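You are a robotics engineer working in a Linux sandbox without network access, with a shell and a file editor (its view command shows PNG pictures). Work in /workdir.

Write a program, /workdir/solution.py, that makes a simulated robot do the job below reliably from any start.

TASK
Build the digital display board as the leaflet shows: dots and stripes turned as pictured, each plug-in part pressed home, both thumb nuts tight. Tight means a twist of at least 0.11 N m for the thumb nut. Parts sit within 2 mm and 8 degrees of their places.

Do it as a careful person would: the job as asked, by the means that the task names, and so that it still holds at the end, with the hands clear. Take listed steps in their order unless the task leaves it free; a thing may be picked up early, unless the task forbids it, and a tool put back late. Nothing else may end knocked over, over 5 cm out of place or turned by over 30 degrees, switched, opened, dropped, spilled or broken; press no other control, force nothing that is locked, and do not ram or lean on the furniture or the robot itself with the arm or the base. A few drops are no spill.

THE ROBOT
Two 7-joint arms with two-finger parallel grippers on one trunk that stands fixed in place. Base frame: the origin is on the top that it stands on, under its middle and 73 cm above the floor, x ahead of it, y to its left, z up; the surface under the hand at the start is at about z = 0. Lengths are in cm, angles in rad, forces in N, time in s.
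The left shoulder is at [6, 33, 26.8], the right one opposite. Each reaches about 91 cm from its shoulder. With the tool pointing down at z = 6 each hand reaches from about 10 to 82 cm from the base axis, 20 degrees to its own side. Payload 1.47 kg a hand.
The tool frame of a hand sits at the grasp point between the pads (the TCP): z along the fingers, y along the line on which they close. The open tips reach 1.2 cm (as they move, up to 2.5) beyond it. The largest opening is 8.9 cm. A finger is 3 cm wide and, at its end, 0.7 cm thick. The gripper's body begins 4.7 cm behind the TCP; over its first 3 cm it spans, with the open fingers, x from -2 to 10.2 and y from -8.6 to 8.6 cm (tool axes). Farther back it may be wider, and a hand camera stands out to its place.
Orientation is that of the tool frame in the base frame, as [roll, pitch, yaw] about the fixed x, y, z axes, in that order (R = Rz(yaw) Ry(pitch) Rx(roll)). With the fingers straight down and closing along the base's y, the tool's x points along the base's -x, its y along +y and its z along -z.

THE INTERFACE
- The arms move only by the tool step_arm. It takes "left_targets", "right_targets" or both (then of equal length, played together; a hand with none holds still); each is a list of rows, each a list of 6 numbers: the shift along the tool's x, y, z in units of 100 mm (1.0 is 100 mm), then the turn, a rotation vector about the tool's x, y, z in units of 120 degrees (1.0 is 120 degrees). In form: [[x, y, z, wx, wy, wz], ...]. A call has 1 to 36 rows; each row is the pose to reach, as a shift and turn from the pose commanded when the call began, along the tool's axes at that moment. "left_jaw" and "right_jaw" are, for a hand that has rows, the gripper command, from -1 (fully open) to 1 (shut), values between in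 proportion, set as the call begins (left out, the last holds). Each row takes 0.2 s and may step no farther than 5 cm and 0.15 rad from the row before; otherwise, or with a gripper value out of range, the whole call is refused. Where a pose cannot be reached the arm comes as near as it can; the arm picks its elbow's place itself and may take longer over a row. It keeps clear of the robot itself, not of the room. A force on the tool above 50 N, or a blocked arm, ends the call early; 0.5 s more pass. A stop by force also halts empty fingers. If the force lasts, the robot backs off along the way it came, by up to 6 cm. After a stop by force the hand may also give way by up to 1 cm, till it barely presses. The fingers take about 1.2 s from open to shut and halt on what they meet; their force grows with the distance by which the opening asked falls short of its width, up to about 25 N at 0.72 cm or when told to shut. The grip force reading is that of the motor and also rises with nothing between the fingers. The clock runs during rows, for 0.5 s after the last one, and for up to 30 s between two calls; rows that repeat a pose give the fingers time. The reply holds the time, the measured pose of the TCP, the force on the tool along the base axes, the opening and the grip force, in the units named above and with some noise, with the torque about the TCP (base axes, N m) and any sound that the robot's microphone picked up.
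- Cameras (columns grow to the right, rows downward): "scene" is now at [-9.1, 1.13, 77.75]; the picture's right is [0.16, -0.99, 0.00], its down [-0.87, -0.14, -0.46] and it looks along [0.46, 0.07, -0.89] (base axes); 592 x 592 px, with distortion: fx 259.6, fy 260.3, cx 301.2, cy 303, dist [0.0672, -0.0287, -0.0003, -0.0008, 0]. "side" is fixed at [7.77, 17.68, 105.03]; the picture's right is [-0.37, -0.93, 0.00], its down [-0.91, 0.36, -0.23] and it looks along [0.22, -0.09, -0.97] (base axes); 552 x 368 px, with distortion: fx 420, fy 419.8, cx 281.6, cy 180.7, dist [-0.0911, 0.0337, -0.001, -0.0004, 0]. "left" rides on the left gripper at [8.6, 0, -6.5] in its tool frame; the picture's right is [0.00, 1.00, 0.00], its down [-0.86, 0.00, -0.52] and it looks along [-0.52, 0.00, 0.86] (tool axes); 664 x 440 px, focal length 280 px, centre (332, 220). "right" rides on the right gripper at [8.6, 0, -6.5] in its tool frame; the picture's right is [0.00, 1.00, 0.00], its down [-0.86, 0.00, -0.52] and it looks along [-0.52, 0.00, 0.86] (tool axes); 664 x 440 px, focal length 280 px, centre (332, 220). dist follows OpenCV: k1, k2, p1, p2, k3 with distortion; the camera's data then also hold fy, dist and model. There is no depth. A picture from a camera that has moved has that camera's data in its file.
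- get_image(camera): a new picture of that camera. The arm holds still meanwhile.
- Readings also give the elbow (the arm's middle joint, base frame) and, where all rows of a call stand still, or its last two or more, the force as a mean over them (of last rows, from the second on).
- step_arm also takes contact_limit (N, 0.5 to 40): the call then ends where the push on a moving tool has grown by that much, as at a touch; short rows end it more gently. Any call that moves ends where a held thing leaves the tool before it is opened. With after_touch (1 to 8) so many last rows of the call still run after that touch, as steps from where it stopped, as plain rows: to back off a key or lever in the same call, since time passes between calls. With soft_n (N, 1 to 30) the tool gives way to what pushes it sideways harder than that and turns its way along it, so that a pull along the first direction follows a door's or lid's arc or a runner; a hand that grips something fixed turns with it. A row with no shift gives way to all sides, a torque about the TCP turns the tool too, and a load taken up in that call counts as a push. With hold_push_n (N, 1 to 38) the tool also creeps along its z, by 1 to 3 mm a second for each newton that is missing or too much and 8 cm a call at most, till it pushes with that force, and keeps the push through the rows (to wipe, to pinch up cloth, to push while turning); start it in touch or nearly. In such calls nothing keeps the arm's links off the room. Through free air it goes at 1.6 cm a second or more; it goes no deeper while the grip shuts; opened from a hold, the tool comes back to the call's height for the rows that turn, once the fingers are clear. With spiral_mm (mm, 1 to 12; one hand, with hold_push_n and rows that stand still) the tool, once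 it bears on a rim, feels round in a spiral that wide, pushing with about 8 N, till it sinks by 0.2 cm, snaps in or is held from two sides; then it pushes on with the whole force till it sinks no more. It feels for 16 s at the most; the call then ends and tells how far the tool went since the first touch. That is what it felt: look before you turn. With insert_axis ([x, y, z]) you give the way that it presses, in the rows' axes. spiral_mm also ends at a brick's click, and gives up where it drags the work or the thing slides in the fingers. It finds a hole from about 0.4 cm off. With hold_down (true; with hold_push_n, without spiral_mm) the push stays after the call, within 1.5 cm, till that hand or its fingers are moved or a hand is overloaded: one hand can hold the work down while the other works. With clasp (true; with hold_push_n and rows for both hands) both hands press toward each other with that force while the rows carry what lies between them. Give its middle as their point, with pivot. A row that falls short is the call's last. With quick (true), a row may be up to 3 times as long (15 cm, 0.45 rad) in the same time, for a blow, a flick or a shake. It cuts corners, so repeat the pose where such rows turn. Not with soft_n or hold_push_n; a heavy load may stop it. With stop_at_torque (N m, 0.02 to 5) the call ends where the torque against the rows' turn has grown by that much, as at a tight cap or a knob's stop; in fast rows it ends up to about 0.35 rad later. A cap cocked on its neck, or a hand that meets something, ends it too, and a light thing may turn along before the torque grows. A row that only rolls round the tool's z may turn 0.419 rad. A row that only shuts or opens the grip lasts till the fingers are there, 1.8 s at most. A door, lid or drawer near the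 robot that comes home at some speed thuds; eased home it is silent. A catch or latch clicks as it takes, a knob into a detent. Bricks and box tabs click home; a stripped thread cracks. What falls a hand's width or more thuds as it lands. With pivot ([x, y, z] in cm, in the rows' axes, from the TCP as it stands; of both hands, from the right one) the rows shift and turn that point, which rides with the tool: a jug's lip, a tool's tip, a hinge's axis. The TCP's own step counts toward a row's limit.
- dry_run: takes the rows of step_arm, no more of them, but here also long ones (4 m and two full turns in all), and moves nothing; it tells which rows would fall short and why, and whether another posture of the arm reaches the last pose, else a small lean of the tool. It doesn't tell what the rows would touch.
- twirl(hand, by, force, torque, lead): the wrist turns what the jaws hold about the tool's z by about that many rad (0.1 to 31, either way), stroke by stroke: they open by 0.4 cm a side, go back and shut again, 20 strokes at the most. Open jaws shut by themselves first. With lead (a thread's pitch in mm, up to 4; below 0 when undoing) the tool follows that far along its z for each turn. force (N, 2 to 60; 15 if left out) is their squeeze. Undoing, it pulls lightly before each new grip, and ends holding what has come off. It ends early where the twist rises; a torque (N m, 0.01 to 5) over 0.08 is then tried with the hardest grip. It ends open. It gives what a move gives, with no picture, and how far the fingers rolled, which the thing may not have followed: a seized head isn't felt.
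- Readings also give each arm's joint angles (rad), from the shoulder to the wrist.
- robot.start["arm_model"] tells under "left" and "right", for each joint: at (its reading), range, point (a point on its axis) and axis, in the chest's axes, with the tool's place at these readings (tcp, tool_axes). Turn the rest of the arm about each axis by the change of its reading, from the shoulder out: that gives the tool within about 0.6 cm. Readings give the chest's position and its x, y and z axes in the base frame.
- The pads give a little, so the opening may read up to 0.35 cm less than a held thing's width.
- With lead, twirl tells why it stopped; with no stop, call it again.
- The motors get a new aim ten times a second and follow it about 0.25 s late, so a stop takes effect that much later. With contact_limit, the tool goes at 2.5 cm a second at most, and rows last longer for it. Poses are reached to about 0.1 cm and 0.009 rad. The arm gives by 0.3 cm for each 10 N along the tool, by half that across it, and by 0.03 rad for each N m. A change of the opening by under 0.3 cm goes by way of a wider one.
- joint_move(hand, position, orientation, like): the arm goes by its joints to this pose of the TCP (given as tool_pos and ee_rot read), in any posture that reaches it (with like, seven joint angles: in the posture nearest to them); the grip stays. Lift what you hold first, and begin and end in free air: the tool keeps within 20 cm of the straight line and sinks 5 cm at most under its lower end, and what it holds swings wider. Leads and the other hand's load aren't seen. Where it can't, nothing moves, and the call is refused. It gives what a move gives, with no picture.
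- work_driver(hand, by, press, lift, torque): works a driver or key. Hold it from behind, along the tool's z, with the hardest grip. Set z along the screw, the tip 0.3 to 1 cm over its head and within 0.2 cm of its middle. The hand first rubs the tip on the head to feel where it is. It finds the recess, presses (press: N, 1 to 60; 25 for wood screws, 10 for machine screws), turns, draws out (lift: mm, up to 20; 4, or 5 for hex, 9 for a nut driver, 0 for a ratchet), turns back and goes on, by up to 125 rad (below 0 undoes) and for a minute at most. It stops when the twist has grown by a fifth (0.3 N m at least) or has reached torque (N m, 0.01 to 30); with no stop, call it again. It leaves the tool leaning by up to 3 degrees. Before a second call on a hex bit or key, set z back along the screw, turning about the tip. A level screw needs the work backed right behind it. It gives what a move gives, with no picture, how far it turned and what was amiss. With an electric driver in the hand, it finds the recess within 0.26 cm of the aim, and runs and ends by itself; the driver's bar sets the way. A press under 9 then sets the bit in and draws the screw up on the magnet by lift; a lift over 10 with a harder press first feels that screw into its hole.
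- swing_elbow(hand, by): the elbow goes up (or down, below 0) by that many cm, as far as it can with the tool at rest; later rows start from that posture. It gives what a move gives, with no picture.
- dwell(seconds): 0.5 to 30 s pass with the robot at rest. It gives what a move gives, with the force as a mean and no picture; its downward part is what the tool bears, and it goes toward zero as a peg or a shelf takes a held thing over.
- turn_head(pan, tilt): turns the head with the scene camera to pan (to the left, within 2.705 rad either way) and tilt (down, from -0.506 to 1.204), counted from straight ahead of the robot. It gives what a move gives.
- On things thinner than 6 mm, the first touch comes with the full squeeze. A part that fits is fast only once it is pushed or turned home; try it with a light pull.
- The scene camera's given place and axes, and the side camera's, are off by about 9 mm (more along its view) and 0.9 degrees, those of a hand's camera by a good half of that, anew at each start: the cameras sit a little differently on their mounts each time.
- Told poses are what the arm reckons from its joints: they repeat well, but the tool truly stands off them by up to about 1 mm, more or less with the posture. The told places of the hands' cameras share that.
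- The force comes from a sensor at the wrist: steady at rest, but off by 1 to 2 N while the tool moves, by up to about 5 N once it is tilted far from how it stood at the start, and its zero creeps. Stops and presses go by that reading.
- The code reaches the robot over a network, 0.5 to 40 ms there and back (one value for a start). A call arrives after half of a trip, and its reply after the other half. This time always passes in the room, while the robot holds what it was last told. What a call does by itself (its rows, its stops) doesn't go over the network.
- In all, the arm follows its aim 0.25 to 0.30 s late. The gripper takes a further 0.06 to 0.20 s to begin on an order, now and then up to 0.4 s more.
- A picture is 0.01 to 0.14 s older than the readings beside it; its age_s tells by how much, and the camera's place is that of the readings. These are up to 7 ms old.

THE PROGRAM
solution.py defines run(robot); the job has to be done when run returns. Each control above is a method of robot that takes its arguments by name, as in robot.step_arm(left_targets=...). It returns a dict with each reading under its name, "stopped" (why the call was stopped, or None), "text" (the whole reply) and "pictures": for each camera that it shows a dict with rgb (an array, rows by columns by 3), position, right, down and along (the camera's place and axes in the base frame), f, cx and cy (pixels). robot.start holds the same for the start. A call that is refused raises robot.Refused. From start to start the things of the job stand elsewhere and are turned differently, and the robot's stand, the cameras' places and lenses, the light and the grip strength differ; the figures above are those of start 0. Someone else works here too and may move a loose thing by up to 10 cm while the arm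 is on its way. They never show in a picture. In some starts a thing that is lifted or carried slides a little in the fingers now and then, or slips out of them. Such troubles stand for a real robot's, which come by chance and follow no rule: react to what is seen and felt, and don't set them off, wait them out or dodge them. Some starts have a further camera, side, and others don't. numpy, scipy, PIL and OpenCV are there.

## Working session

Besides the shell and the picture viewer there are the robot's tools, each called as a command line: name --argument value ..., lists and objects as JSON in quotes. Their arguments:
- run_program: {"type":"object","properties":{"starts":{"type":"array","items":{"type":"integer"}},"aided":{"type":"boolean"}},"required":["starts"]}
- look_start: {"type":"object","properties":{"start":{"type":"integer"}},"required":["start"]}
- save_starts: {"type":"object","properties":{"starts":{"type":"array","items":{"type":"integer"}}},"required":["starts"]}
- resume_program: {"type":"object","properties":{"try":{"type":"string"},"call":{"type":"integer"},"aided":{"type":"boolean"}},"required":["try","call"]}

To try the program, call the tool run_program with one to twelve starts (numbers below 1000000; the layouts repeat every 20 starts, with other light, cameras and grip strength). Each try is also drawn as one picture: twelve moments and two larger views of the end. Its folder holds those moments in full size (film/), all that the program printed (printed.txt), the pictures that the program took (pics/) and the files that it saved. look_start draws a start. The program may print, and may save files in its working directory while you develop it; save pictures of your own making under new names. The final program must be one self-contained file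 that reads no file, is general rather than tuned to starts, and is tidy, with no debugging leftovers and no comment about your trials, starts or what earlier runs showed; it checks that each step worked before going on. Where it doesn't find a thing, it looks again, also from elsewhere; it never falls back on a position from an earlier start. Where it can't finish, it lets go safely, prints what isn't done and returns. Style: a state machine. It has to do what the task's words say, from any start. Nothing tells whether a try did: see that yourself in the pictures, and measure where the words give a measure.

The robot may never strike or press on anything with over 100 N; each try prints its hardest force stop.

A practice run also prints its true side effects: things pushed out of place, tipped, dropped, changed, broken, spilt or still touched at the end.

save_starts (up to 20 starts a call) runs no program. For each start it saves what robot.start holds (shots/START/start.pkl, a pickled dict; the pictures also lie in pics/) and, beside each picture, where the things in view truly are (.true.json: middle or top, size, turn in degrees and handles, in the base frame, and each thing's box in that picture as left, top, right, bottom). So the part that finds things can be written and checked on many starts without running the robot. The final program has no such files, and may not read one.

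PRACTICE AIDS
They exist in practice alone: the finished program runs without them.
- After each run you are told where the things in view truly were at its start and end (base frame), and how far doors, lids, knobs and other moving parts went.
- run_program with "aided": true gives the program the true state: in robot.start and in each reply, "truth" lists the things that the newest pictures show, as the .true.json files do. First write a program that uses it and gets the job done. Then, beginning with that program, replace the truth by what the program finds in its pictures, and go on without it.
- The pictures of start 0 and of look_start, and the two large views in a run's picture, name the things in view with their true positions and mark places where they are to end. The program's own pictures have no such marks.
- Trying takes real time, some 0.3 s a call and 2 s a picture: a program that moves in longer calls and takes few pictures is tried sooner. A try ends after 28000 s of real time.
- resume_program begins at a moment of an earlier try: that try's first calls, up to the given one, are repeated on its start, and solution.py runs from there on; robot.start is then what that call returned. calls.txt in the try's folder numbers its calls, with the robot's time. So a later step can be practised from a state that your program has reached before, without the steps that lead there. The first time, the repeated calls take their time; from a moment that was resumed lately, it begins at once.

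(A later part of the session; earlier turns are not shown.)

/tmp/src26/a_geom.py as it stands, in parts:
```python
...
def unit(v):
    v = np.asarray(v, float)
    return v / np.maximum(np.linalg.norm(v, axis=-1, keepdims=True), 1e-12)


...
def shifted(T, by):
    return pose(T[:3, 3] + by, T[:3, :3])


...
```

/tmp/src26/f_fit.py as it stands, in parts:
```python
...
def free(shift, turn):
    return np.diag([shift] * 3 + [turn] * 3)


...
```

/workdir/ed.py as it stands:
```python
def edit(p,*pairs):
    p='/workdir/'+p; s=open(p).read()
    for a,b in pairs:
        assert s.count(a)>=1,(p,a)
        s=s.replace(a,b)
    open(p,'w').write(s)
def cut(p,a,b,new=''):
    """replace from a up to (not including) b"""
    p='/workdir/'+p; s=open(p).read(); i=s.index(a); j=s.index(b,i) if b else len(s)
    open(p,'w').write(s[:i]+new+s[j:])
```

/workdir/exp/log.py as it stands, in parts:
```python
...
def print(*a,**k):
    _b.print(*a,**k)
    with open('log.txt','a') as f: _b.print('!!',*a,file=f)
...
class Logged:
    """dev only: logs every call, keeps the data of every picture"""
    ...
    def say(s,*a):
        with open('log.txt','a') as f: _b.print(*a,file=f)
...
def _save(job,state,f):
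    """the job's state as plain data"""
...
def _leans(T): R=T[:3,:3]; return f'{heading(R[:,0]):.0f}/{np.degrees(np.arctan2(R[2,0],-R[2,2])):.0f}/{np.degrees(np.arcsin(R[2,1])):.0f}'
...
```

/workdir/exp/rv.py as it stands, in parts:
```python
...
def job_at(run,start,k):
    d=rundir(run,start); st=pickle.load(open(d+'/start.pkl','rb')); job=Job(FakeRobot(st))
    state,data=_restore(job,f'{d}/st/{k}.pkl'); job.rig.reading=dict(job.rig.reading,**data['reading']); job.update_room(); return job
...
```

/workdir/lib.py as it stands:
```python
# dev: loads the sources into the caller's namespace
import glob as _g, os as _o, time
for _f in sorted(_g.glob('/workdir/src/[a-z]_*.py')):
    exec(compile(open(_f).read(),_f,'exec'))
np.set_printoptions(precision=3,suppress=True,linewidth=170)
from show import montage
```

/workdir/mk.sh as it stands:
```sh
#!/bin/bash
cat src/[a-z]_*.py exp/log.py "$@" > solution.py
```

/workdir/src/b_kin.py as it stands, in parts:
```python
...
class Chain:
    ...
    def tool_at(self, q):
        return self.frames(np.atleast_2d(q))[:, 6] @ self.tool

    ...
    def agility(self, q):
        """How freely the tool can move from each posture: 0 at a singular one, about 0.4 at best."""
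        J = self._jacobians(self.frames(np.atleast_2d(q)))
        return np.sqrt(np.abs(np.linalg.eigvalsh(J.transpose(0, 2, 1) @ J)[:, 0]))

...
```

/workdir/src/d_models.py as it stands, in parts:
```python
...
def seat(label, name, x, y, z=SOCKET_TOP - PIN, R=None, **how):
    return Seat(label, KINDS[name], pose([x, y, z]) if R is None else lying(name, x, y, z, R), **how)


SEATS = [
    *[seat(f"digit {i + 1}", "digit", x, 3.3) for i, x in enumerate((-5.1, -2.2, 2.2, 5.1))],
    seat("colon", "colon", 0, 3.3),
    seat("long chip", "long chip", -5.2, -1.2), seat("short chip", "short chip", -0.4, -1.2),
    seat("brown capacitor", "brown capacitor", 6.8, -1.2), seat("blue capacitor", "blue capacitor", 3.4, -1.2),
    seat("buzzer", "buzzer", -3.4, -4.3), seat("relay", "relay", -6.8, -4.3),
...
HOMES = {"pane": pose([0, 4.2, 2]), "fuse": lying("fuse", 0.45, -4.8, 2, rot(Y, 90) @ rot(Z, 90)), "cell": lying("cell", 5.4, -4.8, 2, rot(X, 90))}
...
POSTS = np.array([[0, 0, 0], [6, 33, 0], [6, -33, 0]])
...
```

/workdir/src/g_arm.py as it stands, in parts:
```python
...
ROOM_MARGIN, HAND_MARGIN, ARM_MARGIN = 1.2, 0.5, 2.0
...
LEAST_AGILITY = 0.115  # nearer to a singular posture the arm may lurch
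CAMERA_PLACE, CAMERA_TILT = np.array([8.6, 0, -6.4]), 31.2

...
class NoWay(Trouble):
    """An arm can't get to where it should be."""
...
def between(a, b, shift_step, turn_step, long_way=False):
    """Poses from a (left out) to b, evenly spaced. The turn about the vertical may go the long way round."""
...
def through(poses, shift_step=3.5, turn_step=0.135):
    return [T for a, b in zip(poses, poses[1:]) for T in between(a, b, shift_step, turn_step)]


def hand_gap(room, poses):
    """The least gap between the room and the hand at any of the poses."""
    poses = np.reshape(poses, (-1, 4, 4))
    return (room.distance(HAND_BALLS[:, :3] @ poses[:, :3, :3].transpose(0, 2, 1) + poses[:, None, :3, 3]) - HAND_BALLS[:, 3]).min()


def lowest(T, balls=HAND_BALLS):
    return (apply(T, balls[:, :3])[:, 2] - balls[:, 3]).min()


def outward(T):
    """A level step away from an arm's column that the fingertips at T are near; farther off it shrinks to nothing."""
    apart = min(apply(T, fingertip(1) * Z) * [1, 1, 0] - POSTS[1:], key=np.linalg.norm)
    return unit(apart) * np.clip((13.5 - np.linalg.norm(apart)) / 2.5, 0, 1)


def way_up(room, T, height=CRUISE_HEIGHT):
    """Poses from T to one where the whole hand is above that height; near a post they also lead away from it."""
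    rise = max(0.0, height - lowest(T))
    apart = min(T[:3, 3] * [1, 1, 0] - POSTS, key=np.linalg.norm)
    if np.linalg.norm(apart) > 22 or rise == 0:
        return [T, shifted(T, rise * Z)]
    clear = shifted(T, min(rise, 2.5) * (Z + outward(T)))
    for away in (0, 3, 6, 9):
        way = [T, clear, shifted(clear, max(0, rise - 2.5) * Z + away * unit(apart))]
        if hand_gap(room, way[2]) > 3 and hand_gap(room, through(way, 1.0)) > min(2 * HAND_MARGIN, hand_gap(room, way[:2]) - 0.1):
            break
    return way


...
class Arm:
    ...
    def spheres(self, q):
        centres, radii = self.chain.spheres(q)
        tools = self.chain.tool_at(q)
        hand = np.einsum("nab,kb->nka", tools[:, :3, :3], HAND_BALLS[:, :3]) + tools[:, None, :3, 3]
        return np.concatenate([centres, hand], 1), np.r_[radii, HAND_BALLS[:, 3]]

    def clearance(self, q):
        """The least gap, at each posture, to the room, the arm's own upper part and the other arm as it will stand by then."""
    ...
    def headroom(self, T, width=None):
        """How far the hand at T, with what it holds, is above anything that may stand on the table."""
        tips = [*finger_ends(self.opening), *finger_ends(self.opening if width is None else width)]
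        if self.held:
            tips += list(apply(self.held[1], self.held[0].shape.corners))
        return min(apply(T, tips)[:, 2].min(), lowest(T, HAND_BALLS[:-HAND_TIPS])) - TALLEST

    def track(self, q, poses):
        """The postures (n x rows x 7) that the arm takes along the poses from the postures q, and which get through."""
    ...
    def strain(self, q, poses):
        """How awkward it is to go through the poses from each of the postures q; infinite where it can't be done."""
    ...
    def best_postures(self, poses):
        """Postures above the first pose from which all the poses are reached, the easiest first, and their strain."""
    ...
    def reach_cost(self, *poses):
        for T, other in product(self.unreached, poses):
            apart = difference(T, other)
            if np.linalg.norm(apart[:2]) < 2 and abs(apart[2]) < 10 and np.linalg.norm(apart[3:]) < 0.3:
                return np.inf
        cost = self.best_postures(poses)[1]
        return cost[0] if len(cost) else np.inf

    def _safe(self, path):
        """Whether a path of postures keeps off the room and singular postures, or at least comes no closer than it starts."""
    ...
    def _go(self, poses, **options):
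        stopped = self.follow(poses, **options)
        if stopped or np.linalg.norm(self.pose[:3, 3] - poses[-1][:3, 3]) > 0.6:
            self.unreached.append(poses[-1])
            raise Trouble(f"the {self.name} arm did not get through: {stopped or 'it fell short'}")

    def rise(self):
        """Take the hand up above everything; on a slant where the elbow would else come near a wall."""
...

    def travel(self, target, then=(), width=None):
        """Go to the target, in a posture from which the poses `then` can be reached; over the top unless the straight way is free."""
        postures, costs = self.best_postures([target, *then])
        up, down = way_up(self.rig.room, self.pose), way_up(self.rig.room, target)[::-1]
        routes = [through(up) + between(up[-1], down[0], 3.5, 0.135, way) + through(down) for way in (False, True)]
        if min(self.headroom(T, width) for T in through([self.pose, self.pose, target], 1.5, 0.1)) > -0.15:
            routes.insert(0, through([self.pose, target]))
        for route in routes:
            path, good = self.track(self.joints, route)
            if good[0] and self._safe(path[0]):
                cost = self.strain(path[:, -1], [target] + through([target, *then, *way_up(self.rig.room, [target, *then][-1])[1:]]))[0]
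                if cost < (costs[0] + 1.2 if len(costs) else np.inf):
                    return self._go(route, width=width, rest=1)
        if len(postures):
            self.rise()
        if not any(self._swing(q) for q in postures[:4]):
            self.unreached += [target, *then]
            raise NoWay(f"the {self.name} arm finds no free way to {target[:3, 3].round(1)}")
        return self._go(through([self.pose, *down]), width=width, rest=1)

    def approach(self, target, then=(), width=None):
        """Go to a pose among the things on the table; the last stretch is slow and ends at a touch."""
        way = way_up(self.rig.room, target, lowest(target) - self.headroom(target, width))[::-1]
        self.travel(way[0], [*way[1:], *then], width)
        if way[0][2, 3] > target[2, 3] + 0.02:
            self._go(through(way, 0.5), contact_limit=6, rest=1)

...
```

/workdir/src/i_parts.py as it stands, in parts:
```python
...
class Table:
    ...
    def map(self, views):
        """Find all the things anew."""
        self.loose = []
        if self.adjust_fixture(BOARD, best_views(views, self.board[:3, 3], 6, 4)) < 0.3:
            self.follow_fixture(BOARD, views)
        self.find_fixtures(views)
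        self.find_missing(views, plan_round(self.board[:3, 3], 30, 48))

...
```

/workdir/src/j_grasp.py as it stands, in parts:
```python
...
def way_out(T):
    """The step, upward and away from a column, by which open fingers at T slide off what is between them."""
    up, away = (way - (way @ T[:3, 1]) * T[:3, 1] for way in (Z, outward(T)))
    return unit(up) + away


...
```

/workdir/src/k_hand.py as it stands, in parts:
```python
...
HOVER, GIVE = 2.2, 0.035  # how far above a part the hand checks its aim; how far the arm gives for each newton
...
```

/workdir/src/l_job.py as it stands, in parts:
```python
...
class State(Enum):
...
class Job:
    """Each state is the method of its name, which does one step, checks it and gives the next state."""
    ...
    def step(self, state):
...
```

```bash
cd /workdir && cat > exp/t.py <<'EOF'
from rv import *
import re,time
cases=[]
for s in (302,307,314,315,316):
    L=open(f'runs/038_start{s}/log.txt').read().split('\n'); k=None
    for i,l in enumerate(L):
        m=re.match(r'\[(\d+)\] call \d+ (\w+)',l)
        if m: k,stn,i0=int(m[1]),m[2],i
        if 'no free way' in l and l.startswith('!!'): cases.append((s,k,stn,L[i0:i+1]))
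for s,k,stn,lines in cases:
    print('==',s,k,stn,len(lines)-2,'calls;',[x[:60] for x in lines if 'REFUSED' in x][:2],lines[0][20:110])
    job=job_at(38,s,k); mv=job.move; arm=mv.arm
    if arm.other.out and arm.other.parked is not None: job.rig.reading[arm.other.name+'_joint angles']=arm.other.parked
    job.rig.busy=arm
    if stn!='PICK': continue
    grasp=mv.start@mv.hold; w=mv.width+2*mv.gap; target=shifted(grasp,HOVER*way_out(grasp))
    way=way_up(job.rig.room,target,lowest(target)-arm.headroom(target,w))[::-1]
    q,c=arm.best_postures([way[0],*way[1:],grasp]); print('  reach',round(arm.reach_cost(grasp),1),'postures',c.round(1),'hand gap',round(hand_gap(job.rig.room,[*way,grasp]),2))
    for g in q[:2]:
        cen,rad=arm.spheres(g); print('   goal',g.round(2),'gap',arm.clearance(g[None]).round(1),'ag',arm.chain.agility(g).round(2),'low',(cen[0,:,2]-rad).min().round(1))
EOF
./py exp/t.py
```

```text
== 302 223 PICK 0 calls; [] red cap right cost 4.8 w 1.3 gap 0.45 -179/30/0 > -90/30/0 seats=True at [ 9.5 -3.4  0. ]
  reach 4.4 postures [] hand gap 0.32
== 302 228 PICK 0 calls; [] red cap right cost 4.8 w 1.3 gap 0.45 159/30/0 > -90/30/0 seats=True at [ 9.5 -3.4  0. ]
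  reach 4.6 postures [] hand gap 0.33
== 302 233 PICK 0 calls; [] red cap left cost 4.5 w 1.3 gap 0.45 150/38/0 > -135/38/0 seats=True at [ 9.5 -3.3  0. ]
  reach 3.8 postures [] hand gap 0.3
== 302 238 PICK 0 calls; [] red cap left cost 4.6 w 1.3 gap 0.45 -179/38/0 > -135/38/0 seats=True at [ 9.5 -3.3  0. ]
  reach 4.1 postures [] hand gap 0.26
== 302 243 PICK 0 calls; [] red cap left cost 4.7 w 1.3 gap 0.45 -161/38/0 > -135/38/0 seats=True at [ 9.5 -3.3  0. ]
  reach 4.6 postures [] hand gap 0.27
== 307 42 PICK 5 calls; [] ong chip right cost 7.2 w 1.5 gap 0.45 -73/-8/0 > 180/-8/0 seats=False at [ 7.5 15.1  0. ]
  reach 4.6 postures [] hand gap 0.85
== 307 60 PICK 0 calls; [] hort chip left cost 12.3 w 1.0 gap 0.45 -13/-22/0 > 180/-22/0 seats=False at [13.6 26.1 -0
  reach inf postures [8.4] hand gap 1.65
   goal [ 2.18 -0.62 -1.45  2.61  2.7  -1.03 -2.18] gap [1.4] ag [0.26] low 8.5
== 314 143 INSPECT 14 calls; [] CT yellow cap 
== 315 157 PICK 3 calls; [] right spacer left cost 4.8 w 1.1 gap 0.45 15/-16/-1 > -90/-15/0 seats=True at [ 13.  -24.5
  reach 4.1 postures [3.8 3.8 4. ] hand gap 1.24
   goal [ 0.72  0.59  0.69  1.76 -0.11  0.92  1.65] gap [2.2] ag [0.34] low 8.5
   goal [ 0.72  0.59  0.69  1.76 -0.11  0.92  1.65] gap [2.2] ag [0.34] low 8.5
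== 315 162 PICK 0 calls; [] right spacer left cost 3.8 w 1.1 gap 0.45 44/-22/0 > 75/-22/0 seats=True at [ 13.  -24.6  
  reach 3.6 postures [3.5 3.6 3.6 3.8 4.2 6.4] hand gap 1.47
   goal [0.79 0.39 0.55 2.05 0.26 0.58 1.85] gap [3.2] ag [0.33] low 8.5
   goal [0.53 0.48 0.82 2.06 0.01 0.56 2.03] gap [3.2] ag [0.34] low 8.5
== 315 167 PICK 4 calls; [] right spacer left cost 4.3 w 1.1 gap 0.45 67/-22/0 > 75/-22/0 seats=True at [ 12.9 -24.5  
  reach 3.9 postures [3.3 3.4 3.5 3.7 3.8 6.1] hand gap 1.46
   goal [0.85 0.3  0.53 2.2  0.21 0.36 2.32] gap [2.5] ag [0.26] low 8.5
   goal [1.18 0.27 0.21 2.19 0.43 0.39 2.17] gap [2.5] ag [0.26] low 8.5
== 316 165 INSPECT 30 calls; [] CT yellow cap 
== 316 168 INSPECT 15 calls; [] CT yellow cap 
```

```bash
cd /workdir && cat > /tmp/e.py <<'EOF'
from ed import *
s=open('src/g_arm.py').read()
a=s.index('    def travel(self'); b=s.index('    def approach(self')
s=s[:a]+'''    def _route(self, target, then, width, limit):
        """Poses to the target that leave the arm with a strain under the limit; over the top unless the straight way is free."""
        up, down = way_up(self.rig.room, self.pose), way_up(self.rig.room, target)[::-1]
        routes = [through(up) + between(up[-1], down[0], 3.5, 0.135, way) + through(down) for way in (False, True)]
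        if min(self.headroom(T, width) for T in through([self.pose, self.pose, target], 1.5, 0.1)) > -0.15:
            routes.insert(0, through([self.pose, target]))
        onward = [target] + through([target, *then, *way_up(self.rig.room, [target, *then][-1])[1:]])
        for route in routes:
            path, good = self.track(self.joints, route)
            if good[0] and self._safe(path[0]) and self.strain(path[:, -1], onward)[0] < limit:
                return route
        return None

    def _take_up(self, postures, T):
        """Swing to one of the postures at T, or to one that leads there from the open."""
        way = through([T, shifted(T, 12 * unit(OPEN_AIR - T[:3, 3]))])
        paths, good = self.track(postures, way)
        return any(map(self._swing, [*postures, *[path[-1] for path in paths[good] if self._safe(path)]]))

    def travel(self, target, then=(), width=None):
        """Go to the target, in a posture from which the poses `then` can be reached."""
        postures, costs = self.best_postures([target, *then])
        route = self._route(target, then, width, costs[0] + 1.2 if len(costs) else np.inf)
        if not route and len(postures):
            self.rise()
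            down = way_up(self.rig.room, target)[::-1]
            route = through([self.pose, *down]) if self._take_up(postures[:4], down[0]) else self._route(target, then, width, np.inf)
        if not route:
            self.unreached += [target, *then]
            raise NoWay(f"the {self.name} arm finds no free way to {target[:3, 3].round(1)}")
        self._go(route, width=width, rest=1)

'''+s[b:]
open('src/g_arm.py','w').write(s)
edit('src/g_arm.py',
('''CAMERA_PLACE, CAMERA_TILT =''','''OPEN_AIR = np.array([36, 0, 20])
CAMERA_PLACE, CAMERA_TILT ='''),
('''    clear = shifted(T, min(rise, 2.5) * (Z + outward(T)))
    for away in (0, 3, 6, 9):
        way = [T, clear, shifted(clear, max(0, rise - 2.5) * Z + away * unit(apart))]
        if hand_gap(room, way[2]) > 3 and hand_gap(room, through(way, 1.0)) > min(2 * HAND_MARGIN, hand_gap(room, way[:2]) - 0.1):
            break
    return way
''','''    enough, ways = min(2 * HAND_MARGIN, hand_gap(room, T) - 0.1), []
    for first, away in product(np.minimum(rise, [2.5, np.clip(2.7 - lowest(T), 0.3, 2.5)]), (0, 3, 6, 9)):
        clear = shifted(T, first * (Z + outward(T)))
        way = [T, clear, shifted(clear, (rise - first) * Z + away * unit(apart))]
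        ways.append((min(hand_gap(room, through(way, 1.0)) - enough, (hand_gap(room, way[2]) - 3) / 10), way))
        if ways[-1][0] > 0:
            break
    return max(ways, key=lambda pair: pair[0])[1]
'''))
EOF
./py /tmp/e.py; cat > exp/t2.py <<'EOF'
exec(open('exp/t.py').read().split('for s,k,stn,lines')[0])
for s,k,stn,lines in cases:
    job=job_at(38,s,k); mv=job.move
    if stn!='PICK': continue
    arm=mv.arm
    if arm.other.out and arm.other.parked is not None: job.rig.reading[arm.other.name+'_joint angles']=arm.other.parked
    job.rig.busy=arm; log=[]
    def setq(q):
        T=arm.chain.tool_at(q)[0]; R=job.rig.reading; R[arm.name+'_joint angles']=q; R[arm.name+'_tool_pos']=T[:3,3]; R[arm.name+'_ee_rot']=Rotation.from_matrix(T[:3,:3]).as_euler('xyz'); arm.aim=T
    def go(poses,**o):
        p,g=arm.track(arm.joints,poses); log.append(f'go{len(poses)}:{g[0]}:{arm.clearance(p[0]).min():.1f}'); setq(p[0,-1])
    arm._go=go; arm._joint_move=lambda q:(log.append('j'),setq(q))
    grasp=mv.start@mv.hold; w=mv.width+2*mv.gap; t=time.time()
    try: arm.approach(shifted(grasp,HOVER*way_out(grasp)),[grasp],w); r='ok'
    except NoWay as e: r=e
    print(s,k,round(arm.reach_cost(grasp),1),r,*log,round(time.time()-t,1))
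EOF
./py exp/t2.py; for s in 315 316; do grep -B3 "did not get through" runs/038_start$s/log.txt | cut -c1-260; done;  grep -B6 "did not take" runs/038_start304/log.txt | cut -c1-200
```

```text
302 223 4.4 ok go4:True:3.0 go9:True:1.7 0.1
302 228 4.6 ok go8:True:3.8 go9:True:1.7 0.1
302 233 3.8 ok go5:True:3.1 go14:True:1.9 0.1
302 238 4.1 ok go10:True:5.1 go14:True:1.9 0.1
302 243 4.6 ok go12:True:3.8 go9:True:1.3 0.1
307 42 inf the right arm finds no free way to [ 8.9 17.5  7.5] 0.1
307 60 inf the left arm finds no free way to [17.7 24.6  7.8] go2:True:4.1 0.5
315 157 4.1 ok go17:True:3.2 go7:True:3.2 0.1
315 162 3.6 ok go2:True:5.6 j go3:True:3.2 go7:True:4.2 0.2
315 167 3.9 ok go16:True:3.3 go7:True:3.4 0.1
   #303 540 jo l0 dq=0.01 p=[37.84,2.79,44.39] F=[0.0,0.5,-1.0] w=1.89  
   #304 543 jo l0 dq=0.02 p=[29.02,27.26,10.96] F=[0.4,0.3,-0.2] w=1.89  
   #305 545 st l4 jaw=-1.0 p=[26.06,28.02,8.79] F=[0.1,0.4,-0.1] w=8.9  left hand out of reach, approached as far as the arm can: row 3 (row 3: the arm would meet the robot's body; short by 1.5 cm and 0.0 rad)
!! brown capacitor: the left arm did not get through: it fell short
   #301 546 st r7  p=[10.81,-19.42,5.47] F=[0.9,0.6,-0.4] w=0.95  
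[70] call 301 SET_DOWN brown capacitor 
   #302 548 st r18  p=[14.12,-26.98,10.83] F=[0.8,0.2,-0.6] w=0.95  right hand out of reach, approached as far as the arm can: row 6 (row 6: the arm would meet the robot's body; short by 0.9 cm and 0.052 rad)
!! brown capacitor: the right arm did not get through: it fell short
[163] call 662 LIFT left nut 
   #663 1189 st l6  p=[21.79,-5.3,5.14] F=[0.2,-0.1,-1.1] w=1.75  
[164] call 663 SEAT left nut 
   #664 1191 st l2  p=[21.73,-5.39,11.02] F=[0.2,0.1,-1.2] w=1.75  
   #665 1193 jo l0 dq=0.38 p=[29.58,-0.94,10.96] F=[0.3,0.1,-0.8] w=1.75  
   #666 1195 jo l0 dq=0.76 p=[36.32,5.21,11.01] F=[0.3,-0.4,-1.1] w=1.75  
!! left nut: the left arm did not take its posture: None
```

```bash
cd /workdir && cat > exp/near.py <<'EOF'
def run(robot):
    cv2.setNumThreads(1); _os.makedirs('st',exist_ok=True)
    rb=Logged(robot); job=rb.job=Job(rb); state=State.FIND_BOARD; k=0; n=0
    def near(): return [p for p in job.table.loose if p.belief>1 and p.kind.name not in HOMES and (np.linalg.norm((p.middle-POSTS)[:,:2],axis=1)-[11,13,13]).min()<0]
    while state is not State.DONE:
        if state in (State.SEAT,State.SHOW): state=State.RECOVER
        if state is State.CHOOSE and not job.hints:
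            P=near(); n+=1
            if not P or n>8: break
            job.part=P[0]; job.move=None; job.seat=next(s for s in SEATS if s.kind is P[0].kind); job.moves=0; state=State.INSPECT; print('next',P[0].kind.name,P[0].middle.round(1))
        rb.state=k; rb.tag=f"{state.name} {job.seat.label if job.seat else ''}"; m=job.move
        if job.table and len(job.board_views)==2: _save(job,state,f'st/{k}.pkl')
        rb.say(f'[{k}] call {rb.n} {rb.tag}',f'{m.arm.name} cost {m.cost:.1f} w {m.width:.1f} gap {m.gap} {_leans(m.start@m.hold)} > {_leans(m.goal@m.hold)} seats={m.seats} at {m.start[:3,3].round(1)}' if state is State.PICK else '')
        state=job.step(state); k+=1
EOF
./mk.sh exp/near.py
```

```text
(no output)
```

run_program --starts '[2,7,13,16,15,12]' --aided true

```text
start 2: the program ran to its end; ended at 409 s after 205 calls; force stops 0; side effects: none; picture: runs/041_start2/film.png
truly, at the start (base frame, cm): coin cell middle [19.8, -38.6, 2.0], turned -90.0 degrees; white spacer middle [33.5, -9.0, 0.9], turned -105.0 degrees; white spacer middle [33.6, -20.2, 0.9], turned -118.0 degrees; red window pane middle [28.8, -33.3, 2.1], turned -90.0 degrees; digit module middle [11.8, 13.6, 0.7], turned -40.0 degrees; digit module middle [32.7, 10.0, 0.9], turned -173.0 degrees; digit module middle [23.8, 14.2, 1.8], turned -176.0 degrees; digit module middle [30.5, 29.4, 0.7], turned 174.0 degrees; colon module middle [17.5, 32.2, 0.7], turned -112.0 degrees; long chip middle [39.4, 18.7, 0.5], turned -15.0 degrees; short chip middle [13.3, 6.9, 0.5], turned -94.0 degrees; blue capacitor middle [25.1, 28.1, 0.7], turned 84.0 degrees; brown capacitor middle [19.0, -22.3, 0.5], turned 62.0 degrees; orange relay middle [14.3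, 19.2, 0.8], turned 59.0 degrees; buzzer module middle [35.5, 4.1, 0.8], turned 94.0 degrees; white fuse middle [19.7, -33.7, 2.0], turned -90.0 degrees
truly, at the end (base frame, cm): coin cell middle [19.8, -38.6, 2.0], turned -90.0 degrees; white spacer middle [33.5, -9.0, 0.9], turned -105.0 degrees; white spacer middle [33.6, -20.2, 0.9], turned -118.0 degrees; red window pane middle [28.8, -33.3, 2.1], turned -90.0 degrees; digit module middle [11.8, 13.6, 0.7], turned -40.0 degrees; digit module middle [32.7, 10.0, 0.9], turned -173.0 degrees; digit module middle [23.8, 14.2, 1.8], turned -176.0 degrees; digit module middle [30.5, 29.4, 0.7], turned 174.0 degrees; colon module middle [23.4, 34.1, 0.7], turned -90.0 degrees; long chip middle [39.4, 18.7, 0.5], turned -15.0 degrees; short chip middle [13.3, 6.9, 0.5], turned -94.0 degrees; blue capacitor middle [25.1, 28.1, 0.7], turned 84.0 degrees; brown capacitor middle [19.0, -22.3, 0.5], turned 62.0 degrees; orange relay middle [14.3, 19.2, 0.8], turned 59.0 degrees; buzzer module middle [35.5, 4.1, 0.8], turned 94.0 degrees; white fuse middle [19.7, -33.7, 2.0], turned -90.0 degrees
next nut [ 14.6 -29.6   0.4]
left nut: there is no way to take hold of the part
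next colon [17.5 32.2  1. ]
next red cap [ 9.5 -3.3  0.5]
next nut [ 14.6 -29.6   0.4]
left nut: there is no way to take hold of the part
next red cap [ 9.5 -3.3  0.5]
next nut [ 14.7 -29.6   0.4]
next nut [ 16.9 -28.7   0.8]

start 7: the program ran to its end; ended at 290 s after 152 calls; force stops 0; side effects: none; picture: runs/041_start7/film.png
truly, at the start (base frame, cm): coin cell middle [23.7, -42.0, 2.0], turned -89.0 degrees; white spacer middle [35.2, -13.9, 0.9], turned 10.0 degrees; red window pane middle [32.6, -36.5, 2.1], turned -89.0 degrees; digit module middle [33.8, 13.5, 0.7], turned 98.0 degrees; digit module middle [17.0, 5.5, 0.7], turned -70.0 degrees; digit module middle [34.4, 21.5, 0.7], turned -37.0 degrees; digit module middle [16.0, 11.2, 0.7], turned -173.0 degrees; colon module middle [28.9, 7.1, 0.7], turned 94.0 degrees; long chip middle [7.5, 15.1, 0.5], turned 107.0 degrees; short chip middle [13.6, 26.1, 0.5], turned -12.0 degrees; blue capacitor middle [32.9, 6.7, 0.7], turned -76.0 degrees; brown capacitor middle [34.9, -20.4, 0.5], turned 106.0 degrees; orange relay middle [19.6, 25.4, 2.0], turned -158.0 degrees; buzzer module middle [21.3, -19.7, 0.8], turned 22.0 degrees; white fuse middle [23.6, -37.1, 2.0], turned -89.0 degrees; red button cap middle [32.4, -2.7, 0.5], turned 14.0 degrees
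truly, at the end (base frame, cm): coin cell middle [23.7, -42.0, 2.0], turned -89.0 degrees; white spacer middle [35.2, -13.9, 0.9], turned 10.0 degrees; white spacer middle [6.9, -8.7, 0.9], turned -138.0 degrees; red window pane middle [32.6, -36.5, 2.1], turned -89.0 degrees; digit module middle [33.8, 13.5, 0.7], turned 98.0 degrees; digit module middle [17.0, 5.5, 0.7], turned -70.0 degrees; digit module middle [34.4, 21.5, 0.7], turned -37.0 degrees; digit module middle [16.0, 11.2, 0.7], turned -173.0 degrees; colon module middle [28.9, 7.1, 0.7], turned 94.0 degrees; long chip middle [7.5, 15.1, 0.5], turned 107.0 degrees; short chip middle [34.0, -8.0, 0.5], turned -150.0 degrees; blue capacitor middle [32.9, 6.7, 0.7], turned -76.0 degrees; brown capacitor middle [34.9, -20.4, 0.5], turned 106.0 degrees; orange relay middle [19.6, 25.4, 2.0], turned -158.0 degrees; buzzer module middle [21.3, -19.7, 0.8], turned 22.0 degrees; white fuse middle [23.6, -37.1, 2.0], turned -89.0 degrees
next short chip [13.6 26.1  0.8]
short chip: the left arm finds no free way to [17.4 24.2  7.8]
next nut [ 11.1 -41.1   0.4]
next nut [ 14.1 -27.5   0.4]
next short chip [13.6 26.   0.8]

start 13: the program ran to its end; ended at 154 s after 80 calls; force stops 0; side effects: none; picture: runs/041_start13/film.png
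truly, at the start (base frame, cm): coin cell middle [29.7, -42.3, 2.0], turned -96.0 degrees; white spacer middle [25.0, -43.5, 0.9], turned 173.0 degrees; white spacer middle [24.0, -37.0, 0.9], turned 86.0 degrees; red window pane middle [39.2, -38.0, 2.1], turned -96.0 degrees; digit module middle [43.2, -0.1, 0.7], turned 116.0 degrees; digit module middle [22.0, -11.0, 0.7], turned 119.0 degrees; digit module middle [23.5, 22.7, 0.7], turned 108.0 degrees; digit module middle [25.4, 11.4, 0.7], turned 12.0 degrees; colon module middle [43.0, 9.6, 0.7], turned -8.0 degrees; long chip middle [40.6, 24.5, 0.5], turned -175.0 degrees; short chip middle [29.0, 20.7, 1.5], turned 159.0 degrees; blue capacitor middle [45.1, 21.0, 0.7], turned -162.0 degrees; brown capacitor middle [22.4, 4.4, 0.5], turned -87.0 degrees; orange relay middle [36.9, 0.1, 1.0], turned 79.0 degrees; buzzer module middle [46.3, -5.1, 0.8], turned -11.0 degrees; white fuse middle [30.2, -37.5, 2.0], turned -96.0 degrees
truly, at the end (base frame, cm): coin cell middle [29.7, -42.3, 2.0], turned -96.0 degrees; white spacer middle [25.0, -43.5, 0.9], turned 173.0 degrees; white spacer middle [24.0, -37.0, 0.9], turned 86.0 degrees; red window pane middle [39.2, -38.0, 2.1], turned -96.0 degrees; digit module middle [43.2, -0.1, 0.7], turned 116.0 degrees; digit module middle [22.0, -11.0, 0.7], turned 119.0 degrees; digit module middle [23.5, 22.7, 0.7], turned 108.0 degrees; digit module middle [25.4, 11.4, 0.7], turned 12.0 degrees; colon module middle [43.0, 9.6, 0.7], turned -8.0 degrees; long chip middle [40.6, 24.5, 0.5], turned -175.0 degrees; short chip middle [29.0, 20.7, 1.5], turned 159.0 degrees; blue capacitor middle [45.1, 21.0, 0.7], turned -162.0 degrees; brown capacitor middle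 [22.4, 4.4, 0.5], turned -87.0 degrees; orange relay middle [36.9, 0.1, 1.0], turned 79.0 degrees; buzzer module middle [46.3, -5.1, 0.8], turned -11.0 degrees; white fuse middle [30.2, -37.5, 2.0], turned -96.0 degrees
next nut [  8.1 -42.6   0.4]

start 16: the program ran to its end; ended at 232 s after 123 calls; force stops 0; side effects: none; picture: runs/041_start16/film.png
truly, at the start (base frame, cm): coin cell middle [19.8, -38.6, 2.0], turned -90.0 degrees; white spacer middle [9.0, -11.2, 0.9], turned -59.0 degrees; white spacer middle [40.1, -46.9, 0.9], turned 89.0 degrees; red window pane middle [28.8, -33.3, 2.1], turned -90.0 degrees; digit module middle [29.6, 5.7, 0.7], turned -66.0 degrees; digit module middle [33.9, -5.8, 0.7], turned -107.0 degrees; digit module middle [27.7, 33.1, 0.7], turned -55.0 degrees; digit module middle [12.3, 12.8, 0.7], turned 160.0 degrees; colon module middle [35.5, 30.1, 0.7], turned -80.0 degrees; long chip middle [36.9, 16.3, 0.5], turned 64.0 degrees; short chip middle [6.2, -5.9, 0.5], turned -21.0 degrees; blue capacitor middle [15.0, 23.8, 0.7], turned -98.0 degrees; brown capacitor middle [10.8, -19.4, 0.5], turned 164.0 degrees; orange relay middle [33.9, -13.3, 1.0], turned 176.0 degrees; buzzer module middle [15.1, -20.4, 0.8], turned -54.0 degrees; white fuse middle [19.7, -33.7, 2.0], turned -90.0 degrees
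truly, at the end (base frame, cm): coin cell middle [19.8, -38.6, 2.0], turned -90.0 degrees; white spacer middle [9.0, -11.2, 0.9], turned -59.0 degrees; white spacer middle [40.1, -46.9, 0.9], turned 89.0 degrees; red window pane middle [28.8, -33.3, 2.1], turned -90.0 degrees; digit module middle [29.6, 5.7, 0.7], turned -66.0 degrees; digit module middle [33.9, -5.8, 0.7], turned -107.0 degrees; digit module middle [27.7, 33.1, 0.7], turned -55.0 degrees; digit module middle [12.3, 12.8, 0.7], turned 160.0 degrees; colon module middle [35.5, 30.1, 0.7], turned -80.0 degrees; long chip middle [36.9, 16.3, 0.5], turned 64.0 degrees; short chip middle [34.2, -18.6, 1.0], turned 0.0 degrees; blue capacitor middle [15.0, 23.8, 0.7], turned -98.0 degrees; brown capacitor middle [10.8, -19.4, 0.5], turned 164.0 degrees; orange relay middle [33.9, -13.3, 1.0], turned 176.0 degrees; buzzer module middle [15.1, -20.4, 0.8], turned -54.0 degrees; white fuse middle [19.7, -33.7, 2.0], turned -90.0 degrees
next short chip [ 6.2 -5.9  0.8]
next nut [  3.7 -42.4   0.4]

start 15: the program ran to its end; ended at 172 s after 89 calls; force stops 0; side effects: none; picture: runs/041_start15/film.png
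truly, at the start (base frame, cm): coin cell middle [25.9, -40.5, 2.0], turned -89.0 degrees; white spacer middle [11.3, -9.9, 0.9], turned -176.0 degrees; white spacer middle [13.0, -24.6, 0.9], turned -138.0 degrees; red window pane middle [34.8, -35.0, 2.1], turned -89.0 degrees; digit module middle [34.0, 5.9, 1.2], turned -141.0 degrees; digit module middle [15.6, 8.1, 0.7], turned 35.0 degrees; digit module middle [37.4, 30.1, 0.7], turned -47.0 degrees; digit module middle [19.3, 14.4, 0.7], turned -23.0 degrees; colon module middle [43.3, 20.1, 0.7], turned 163.0 degrees; long chip middle [44.9, 26.7, 0.5], turned 6.0 degrees; short chip middle [43.6, -5.5, 0.5], turned -55.0 degrees; blue capacitor middle [37.2, -9.4, 0.7], turned 115.0 degrees; brown capacitor middle [32.4, 33.3, 0.5], turned -59.0 degrees; orange relay middle [37.1, -16.3, 1.0], turned -63.0 degrees; buzzer module middle [17.6, -18.2, 0.8], turned 158.0 degrees; white fuse middle [25.8, -35.6, 2.0], turned -89.0 degrees
truly, at the end (base frame, cm): coin cell middle [25.9, -40.5, 2.0], turned -89.0 degrees; white spacer middle [11.3, -9.9, 0.9], turned -176.0 degrees; white spacer middle [15.9, -3.6, 0.9], turned -171.0 degrees; red window pane middle [34.8, -35.0, 2.1], turned -89.0 degrees; digit module middle [34.0, 5.9, 1.2], turned -141.0 degrees; digit module middle [15.6, 8.1, 0.7], turned 35.0 degrees; digit module middle [37.4, 30.1, 0.7], turned -47.0 degrees; digit module middle [19.3, 14.4, 0.7], turned -23.0 degrees; colon module middle [43.3, 20.1, 0.7], turned 163.0 degrees; long chip middle [44.9, 26.7, 0.5], turned 6.0 degrees; short chip middle [43.6, -5.5, 0.5], turned -55.0 degrees; blue capacitor middle [37.2, -9.4, 0.7], turned 115.0 degrees; brown capacitor middle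 [32.4, 33.3, 0.5], turned -59.0 degrees; orange relay middle [37.1, -16.3, 1.0], turned -63.0 degrees; buzzer module middle [17.6, -18.2, 0.8], turned 158.0 degrees; white fuse middle [25.8, -35.6, 2.0], turned -89.0 degrees
next spacer [ 13.  -24.6   0.8]

start 12: the program ran to its end; ended at 231 s after 119 calls; force stops 0; side effects: none; picture: runs/041_start12/film.png
truly, at the start (base frame, cm): coin cell middle [17.8, -36.1, 2.0], turned -94.0 degrees; white spacer middle [32.5, -41.9, 0.9], turned 9.0 degrees; white spacer middle [14.5, -16.2, 0.9], turned -32.0 degrees; red window pane middle [27.1, -31.3, 2.1], turned -94.0 degrees; digit module middle [15.1, 13.5, 0.7], turned 79.0 degrees; digit module middle [34.2, 13.3, 0.7], turned -18.0 degrees; digit module middle [22.0, 26.2, 1.8], turned -148.0 degrees; digit module middle [17.6, 32.0, 1.2], turned -118.0 degrees; colon module middle [22.4, 14.0, 1.5], turned -178.0 degrees; long chip middle [22.4, 41.4, 0.5], turned 177.0 degrees; short chip middle [32.8, 5.3, 0.5], turned 67.0 degrees; blue capacitor middle [26.7, 28.9, 1.6], turned -26.0 degrees; brown capacitor middle [25.9, 34.0, 0.5], turned 70.0 degrees; orange relay middle [11.3, 20.8, 1.0], turned 69.0 degrees; buzzer module middle [13.2, -10.6, 0.8], turned -51.0 degrees; white fuse middle [18.0, -31.2, 2.0], turned -94.0 degrees
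truly, at the end (base frame, cm): coin cell middle [17.8, -36.1, 2.0], turned -94.0 degrees; white spacer middle [32.5, -41.9, 0.9], turned 9.0 degrees; white spacer middle [14.5, -16.2, 0.9], turned -32.0 degrees; red window pane middle [27.1, -31.3, 2.1], turned -94.0 degrees; digit module middle [15.1, 13.5, 0.7], turned 79.0 degrees; digit module middle [34.2, 13.3, 0.7], turned -18.0 degrees; digit module middle [22.0, 26.2, 1.8], turned -148.0 degrees; digit module middle [32.5, 38.5, 0.7], turned -60.0 degrees; colon module middle [22.4, 14.0, 1.5], turned -178.0 degrees; long chip middle [22.4, 41.4, 0.5], turned 177.0 degrees; short chip middle [32.8, 5.3, 0.5], turned 67.0 degrees; blue capacitor middle [26.7, 28.9, 1.6], turned -26.0 degrees; brown capacitor middle [25.9, 34.0, 0.5], turned 70.0 degrees; orange relay middle [11.3, 20.8, 1.0], turned 69.0 degrees; buzzer module middle [9.9, -5.3, 0.8], turned -172.0 degrees; white fuse middle [18.0, -31.2, 2.0], turned -94.0 degrees
next digit [17.6 32.   1.4]
next nut [ 4.7 -7.8  0.4]
```

```bash
cd /workdir && sed -n '/next nut \[ 14.7/,$p' runs/041_start2/log.txt | cut -c1-210 | head -75
```

```text
!! next nut [ 14.7 -29.6   0.4]
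[28] call 149 INSPECT left nut 
   #150 300 st r2  p=[23.52,-48.46,10.85] F=[0.3,0.1,-0.5] w=2.17  
   #151 301 jo r0 dq=0.01 p=[24.35,-43.76,11.4] F=[0.3,0.1,-0.1] w=2.17  
   #152 303 jo r0 dq=0.00 p=[24.83,-40.07,10.92] F=[0.5,0.2,-0.2] w=2.17  
   #153 305 st r4 jaw=-1.0 p=[22.03,-38.99,7.78] F=[0.4,0.4,-0.2] w=8.87  
   #154 pic 33 right e=[-0.02  0.03 -0.03] [ 0  2 -1]
   #155 306 st r4  p=[26.59,-31.24,7.8] F=[0.1,0.0,-0.2] w=8.87  
   #156 pic 34 right e=[ 0.04 -0.01 -0.01] [-1  0  1]
  . review nut -> nut [ 14.64 -29.58   0.36] up 1.00 yaw 10 m 3.7 s 0.63 l 0 moved [-0.01 -0.03  0.  ]
[29] call 156 PLAN left nut 
[30] call 156 PICK left nut left cost 7.2 w 1.8 gap 0.45 -155/60/0 > 105/60/0 seats=True at [ 14.6 -29.6   0. ]
   #157 308 st r2  p=[26.57,-31.28,10.98] F=[0.2,0.7,-0.3] w=8.87  
   #158 311 jo r0 dq=0.01 p=[30.03,-36.44,18.3] F=[0.2,0.0,0.0] w=8.87  
   #159 313 jo r0 dq=0.00 p=[29.99,-41.97,25.96] F=[0.5,-0.1,-0.4] w=8.87  
   #160 315 jo l0 dq=0.01 p=[34.74,11.48,26.79] F=[0.8,0.1,-0.2] w=2.17  
   #161 317 jo l0 dq=0.04 p=[32.38,-9.49,21.97] F=[0.6,-0.1,-0.4] w=2.17  
   #162 318 jo l0 dq=0.01 p=[20.4,-27.05,10.59] F=[0.8,-0.1,-0.3] w=2.17  
   #163 320 st l4 jaw=0.39 p=[20.26,-27.1,7.48] F=[0.6,0.2,-0.5] w=2.64  
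   #164 323 st l10 lim=6 p=[17.92,-28.04,4.81] F=[0.5,0.2,-0.2] w=2.64  
   #165 324 st l3  p=[17.95,-28.04,4.82] F=[0.5,0.0,0.0] w=2.64  
   #166 pic 35 left e=[ 0.01 -0.01  0.04] [ 3  1 -1]
  . track [0.02 0.01 0.  ] m 2.4 s 0.83
   #167 327 st l13 lim=4 p=[16.03,-28.94,2.59] F=[1.4,0.2,1.1] w=2.67  
   #168 329 st l2 jaw=1.0 p=[16.01,-28.94,2.6] F=[0.2,0.1,0.5] w=1.67  
[31] call 168 LIFT left nut 
   #169 331 st l8  p=[18.24,-28.06,5.04] F=[0.5,0.4,-0.7] w=1.67  
[32] call 169 RECOVER left nut 
   #170 333 dw l0 sec=1.5 p=[18.24,-28.06,5.05] F=[0.8,-0.1,-0.7] w=1.67  
   #171 337 st l36 lim=2 p=[18.3,-28.06,3.6] F=[0.6,-0.1,0.3] w=1.67 row 19: touch 
   #172 339 st l2 jaw=0.08 p=[18.3,-28.06,3.6] F=[0.6,-0.1,-0.3] w=4.09  
   #173 341 st l7  p=[20.39,-27.03,6.1] F=[0.8,-0.2,-0.2] w=4.09  
   #174 342 st l2 jaw=-0.02 p=[20.38,-27.03,6.1] F=[0.8,-0.1,-0.1] w=4.56  
   #175 344 st l4  p=[20.37,-27.02,7.58] F=[0.4,0.1,-0.4] w=4.56  
   #176 344 st l2  p=[20.43,-26.99,10.54] F=[0.5,0.0,-0.8] w=4.56  
[33] call 176 CHOOSE left nut 
[34] call 176 SEARCH digit 1 
   #177 346 jo l0 dq=0.03 p=[32.34,-9.36,21.78] F=[0.1,0.0,-0.5] w=4.56  
   #178 348 jo l0 dq=0.01 p=[34.75,11.64,26.59] F=[0.4,-0.3,0.1] w=4.56  
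   #179 350 jo l0 dq=0.00 p=[29.93,30.33,25.92] F=[0.5,-1.1,-0.1] w=4.56  
   #180 352 jo r0 dq=0.02 p=[30.61,-32.95,18.58] F=[-0.1,-0.5,-0.4] w=8.87  
   #181 354 jo r0 dq=0.00 p=[26.56,-25.43,11.85] F=[0.0,-0.4,0.1] w=8.87  
   #182 357 st r3 jaw=1.0 p=[26.55,-25.44,11.83] F=[0.3,-0.1,0.1] w=0.0  
   #183 pic 36 right e=[ 0.03 -0.04 -0.01] [-1  2 -2]
   #184 358 st r4  p=[18.72,-20.91,11.87] F=[0.2,-0.2,-0.2] w=0.0  
   #185 pic 37 right e=[-0.01 -0.01  0.03] [-1  1 -2]
!! next nut [ 16.9 -28.7   0.8]
[35] call 185 INSPECT left nut 
   #186 363 jo r0 dq=0.01 p=[23.22,-19.47,10.95] F=[0.3,-0.1,-0.2] w=0.0  
   #187 365 st r4 jaw=-1.0 p=[20.77,-21.32,7.54] F=[0.3,-0.1,-0.3] w=8.87  
   #188 pic 38 right e=[-0.05 -0.02 -0.04] [-3  2 -4]
   #189 367 st r4  p=[25.45,-29.05,7.56] F=[-0.1,-0.2,-0.1] w=8.87  
   #190 pic 39 right e=[ 0.13  0.05 -0.02] [ 4 -4  4]
  . review nut -> nut [ 16.95 -28.7    0.82] up 0.80 yaw -39 m 3.7 s 0.75 l 1 moved [0.01 0.04 0.07]
[36] call 190 PLAN left nut 
[37] call 190 PICK left nut right cost 15.7 w 1.8 gap 0.45 -169/46/-9 > -30/-7/0 seats=False at [ 17.2 -28.7   0.5]
   #191 371 st r2  p=[25.38,-29.02,11.05] F=[0.2,-0.3,-0.6] w=8.87  
   #192 378 jo r0 dq=0.02 p=[19.98,-26.72,10.75] F=[0.4,0.6,0.0] w=8.87  
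   #193 380 st r4 jaw=0.39 p=[19.9,-26.83,8.01] F=[0.2,0.4,-0.2] w=2.73  
   #194 382 st r8 lim=6 p=[19.36,-27.0,5.53] F=[0.5,0.5,-0.2] w=2.73  
   #195 384 st r3  p=[19.37,-27.0,5.54] F=[0.5,0.2,-0.2] w=2.73  
   #196 pic 40 right e=[-0.02  0.01 -0.01] [-1  0  2]
  . track [-0.01 -0.01  0.  ] m 3.7 s 0.87
   #197 387 st r13 lim=4 p=[17.46,-28.12,3.44] F=[0.6,0.3,-0.4] w=2.73  
   #198 388 st r2 jaw=1.0 p=[17.47,-28.11,3.44] F=[0.7,0.4,0.2] w=1.67  
[38] call 198 LIFT left nut 
   #199 390 st r8  p=[19.76,-27.14,5.88] F=[0.4,0.3,-0.6] w=1.67  
[39] call 199 SET_DOWN left nut 
   #200 396 st r24  p=[27.8,-42.92,10.93] F=[0.1,-0.2,-0.6] w=1.67  
   #201 399 st r11  p=[30.98,-49.33,7.92] F=[-0.2,0.2,-0.6] w=1.67  
   #202 401 st r9 lim=6 p=[30.96,-49.39,4.33] F=[0.3,-0.3,-0.4] w=1.67  
   #203 406 st r25 lim=2 p=[30.95,-49.42,2.97] F=[0.3,-0.3,-0.2] w=1.67 row 25: touch 
   #204 408 st r2 jaw=0.42 p=[30.95,-49.42,2.97] F=[0.2,-0.3,-0.4] w=2.57  
   #205 409 st r5  p=[30.96,-49.39,5.49] F=[-0.2,0.0,-0.6] w=2.57  
```

```bash
cd /workdir && sed -n '/next nut/,$p' runs/041_start12/log.txt | cut -c1-170 | head -70
```

```text
!! next nut [ 4.7 -7.8  0.4]
[9] call 89 INSPECT left nut 
   #90 174 st l2  p=[34.45,39.61,10.63] F=[0.1,0.3,0.1] w=3.46  
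   #91 176 jo l0 dq=0.01 p=[33.02,35.89,15.93] F=[0.4,0.2,0.3] w=3.46  
   #92 177 jo l0 dq=0.02 p=[31.43,34.1,21.63] F=[0.2,0.3,0.2] w=3.46  
   #93 179 jo l0 dq=0.00 p=[29.95,35.32,25.94] F=[0.0,0.0,0.2] w=3.46  
   #94 181 jo r0 dq=0.01 p=[28.17,-31.04,20.88] F=[-0.2,-0.1,0.0] w=0.0  
   #95 182 jo r0 dq=0.00 p=[23.62,-20.46,15.83] F=[-0.2,-0.2,0.3] w=0.0  
   #96 184 jo r0 dq=0.01 p=[13.83,-14.45,10.96] F=[0.1,-0.4,0.1] w=0.0  
   #97 187 st r4 jaw=-1.0 p=[11.76,-12.31,7.55] F=[-0.1,-0.3,0.2] w=8.9  
   #98 pic 23 right e=[-0.05  0.01 -0.03] [-4  0  0]
   #99 188 st r4  p=[11.86,-3.31,7.62] F=[0.1,-0.2,0.2] w=8.9  
   #100 pic 24 right e=[0.05 0.01 0.04] [-4  0  0]
  . review nut -> nut [ 4.82 -7.84  0.36] up 1.00 yaw 4 m 3.6 s 0.75 l 0 moved [ 0.09 -0.02  0.  ]
[10] call 100 PLAN left nut 
[11] call 100 PICK left nut right cost 3.3 w 1.8 gap 0.45 -71/0/0 > 0/0/0 seats=True at [ 4.8 -7.8  0. ]
   #101 190 st r2  p=[14.75,-4.22,11.02] F=[-0.3,-0.7,0.3] w=8.9  
   #102 197 jo r0 dq=0.06 p=[6.55,-10.82,11.02] F=[0.0,-0.1,0.2] w=8.9  
   #103 199 st r4 jaw=0.39 p=[6.47,-10.81,7.33] F=[-0.1,0.0,0.4] w=2.69  
   #104 202 st r14 lim=6 p=[4.94,-8.17,4.79] F=[-0.2,-0.1,0.2] w=2.69  
   #105 203 st r3  p=[4.94,-8.18,4.8] F=[-0.1,-0.3,0.2] w=2.69  
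   #106 pic 25 right e=[-0.01  0.04 -0.03] [-1  3  2]
  . track [-0.04  0.11  0.  ] m 3.5 s 0.86
   #107 205 st r8 lim=4 p=[4.95,-8.22,2.74] F=[-0.4,-0.4,0.2] w=2.69  
   #108 207 st r2 jaw=1.0 p=[4.95,-8.22,2.74] F=[-0.2,-0.3,0.3] w=1.79  
[12] call 108 LIFT left nut 
   #109 208 st r6  p=[4.91,-8.24,5.27] F=[-0.3,-0.4,-0.2] w=1.79  
[13] call 109 RECOVER left nut 
   #110 211 dw r0 sec=1.5 p=[4.91,-8.24,5.26] F=[-0.2,-0.2,-0.2] w=1.79  
[14] call 110 SET_DOWN left nut 
   #111 212 st r3  p=[6.34,-10.9,11.01] F=[-0.2,-0.2,-0.3] w=1.79  
   #112 215 jo r0 dq=0.03 p=[18.09,-12.35,11.24] F=[-0.2,-0.3,-0.2] w=1.79  
   #113 217 jo r0 dq=0.01 p=[28.51,-20.08,11.24] F=[0.0,-0.3,-0.2] w=1.79  
   #114 219 jo r0 dq=0.02 p=[34.01,-33.04,11.01] F=[-0.2,-0.4,0.0] w=1.79  
   #115 220 st r3  p=[33.97,-33.03,7.52] F=[-0.1,-0.5,0.0] w=1.79  
   #116 223 st r9 lim=6 p=[34.01,-33.03,3.98] F=[-0.2,-0.5,0.1] w=1.79  
   #117 228 st r25 lim=2 p=[34.05,-33.02,2.74] F=[0.0,-0.3,0.2] w=1.79 row 23: touch 
   #118 229 st r2 jaw=0.39 p=[34.05,-33.02,2.73] F=[0.0,-0.4,0.0] w=2.69  
   #119 230 st r5  p=[33.96,-33.05,5.23] F=[-0.2,-0.5,0.0] w=2.69  
```

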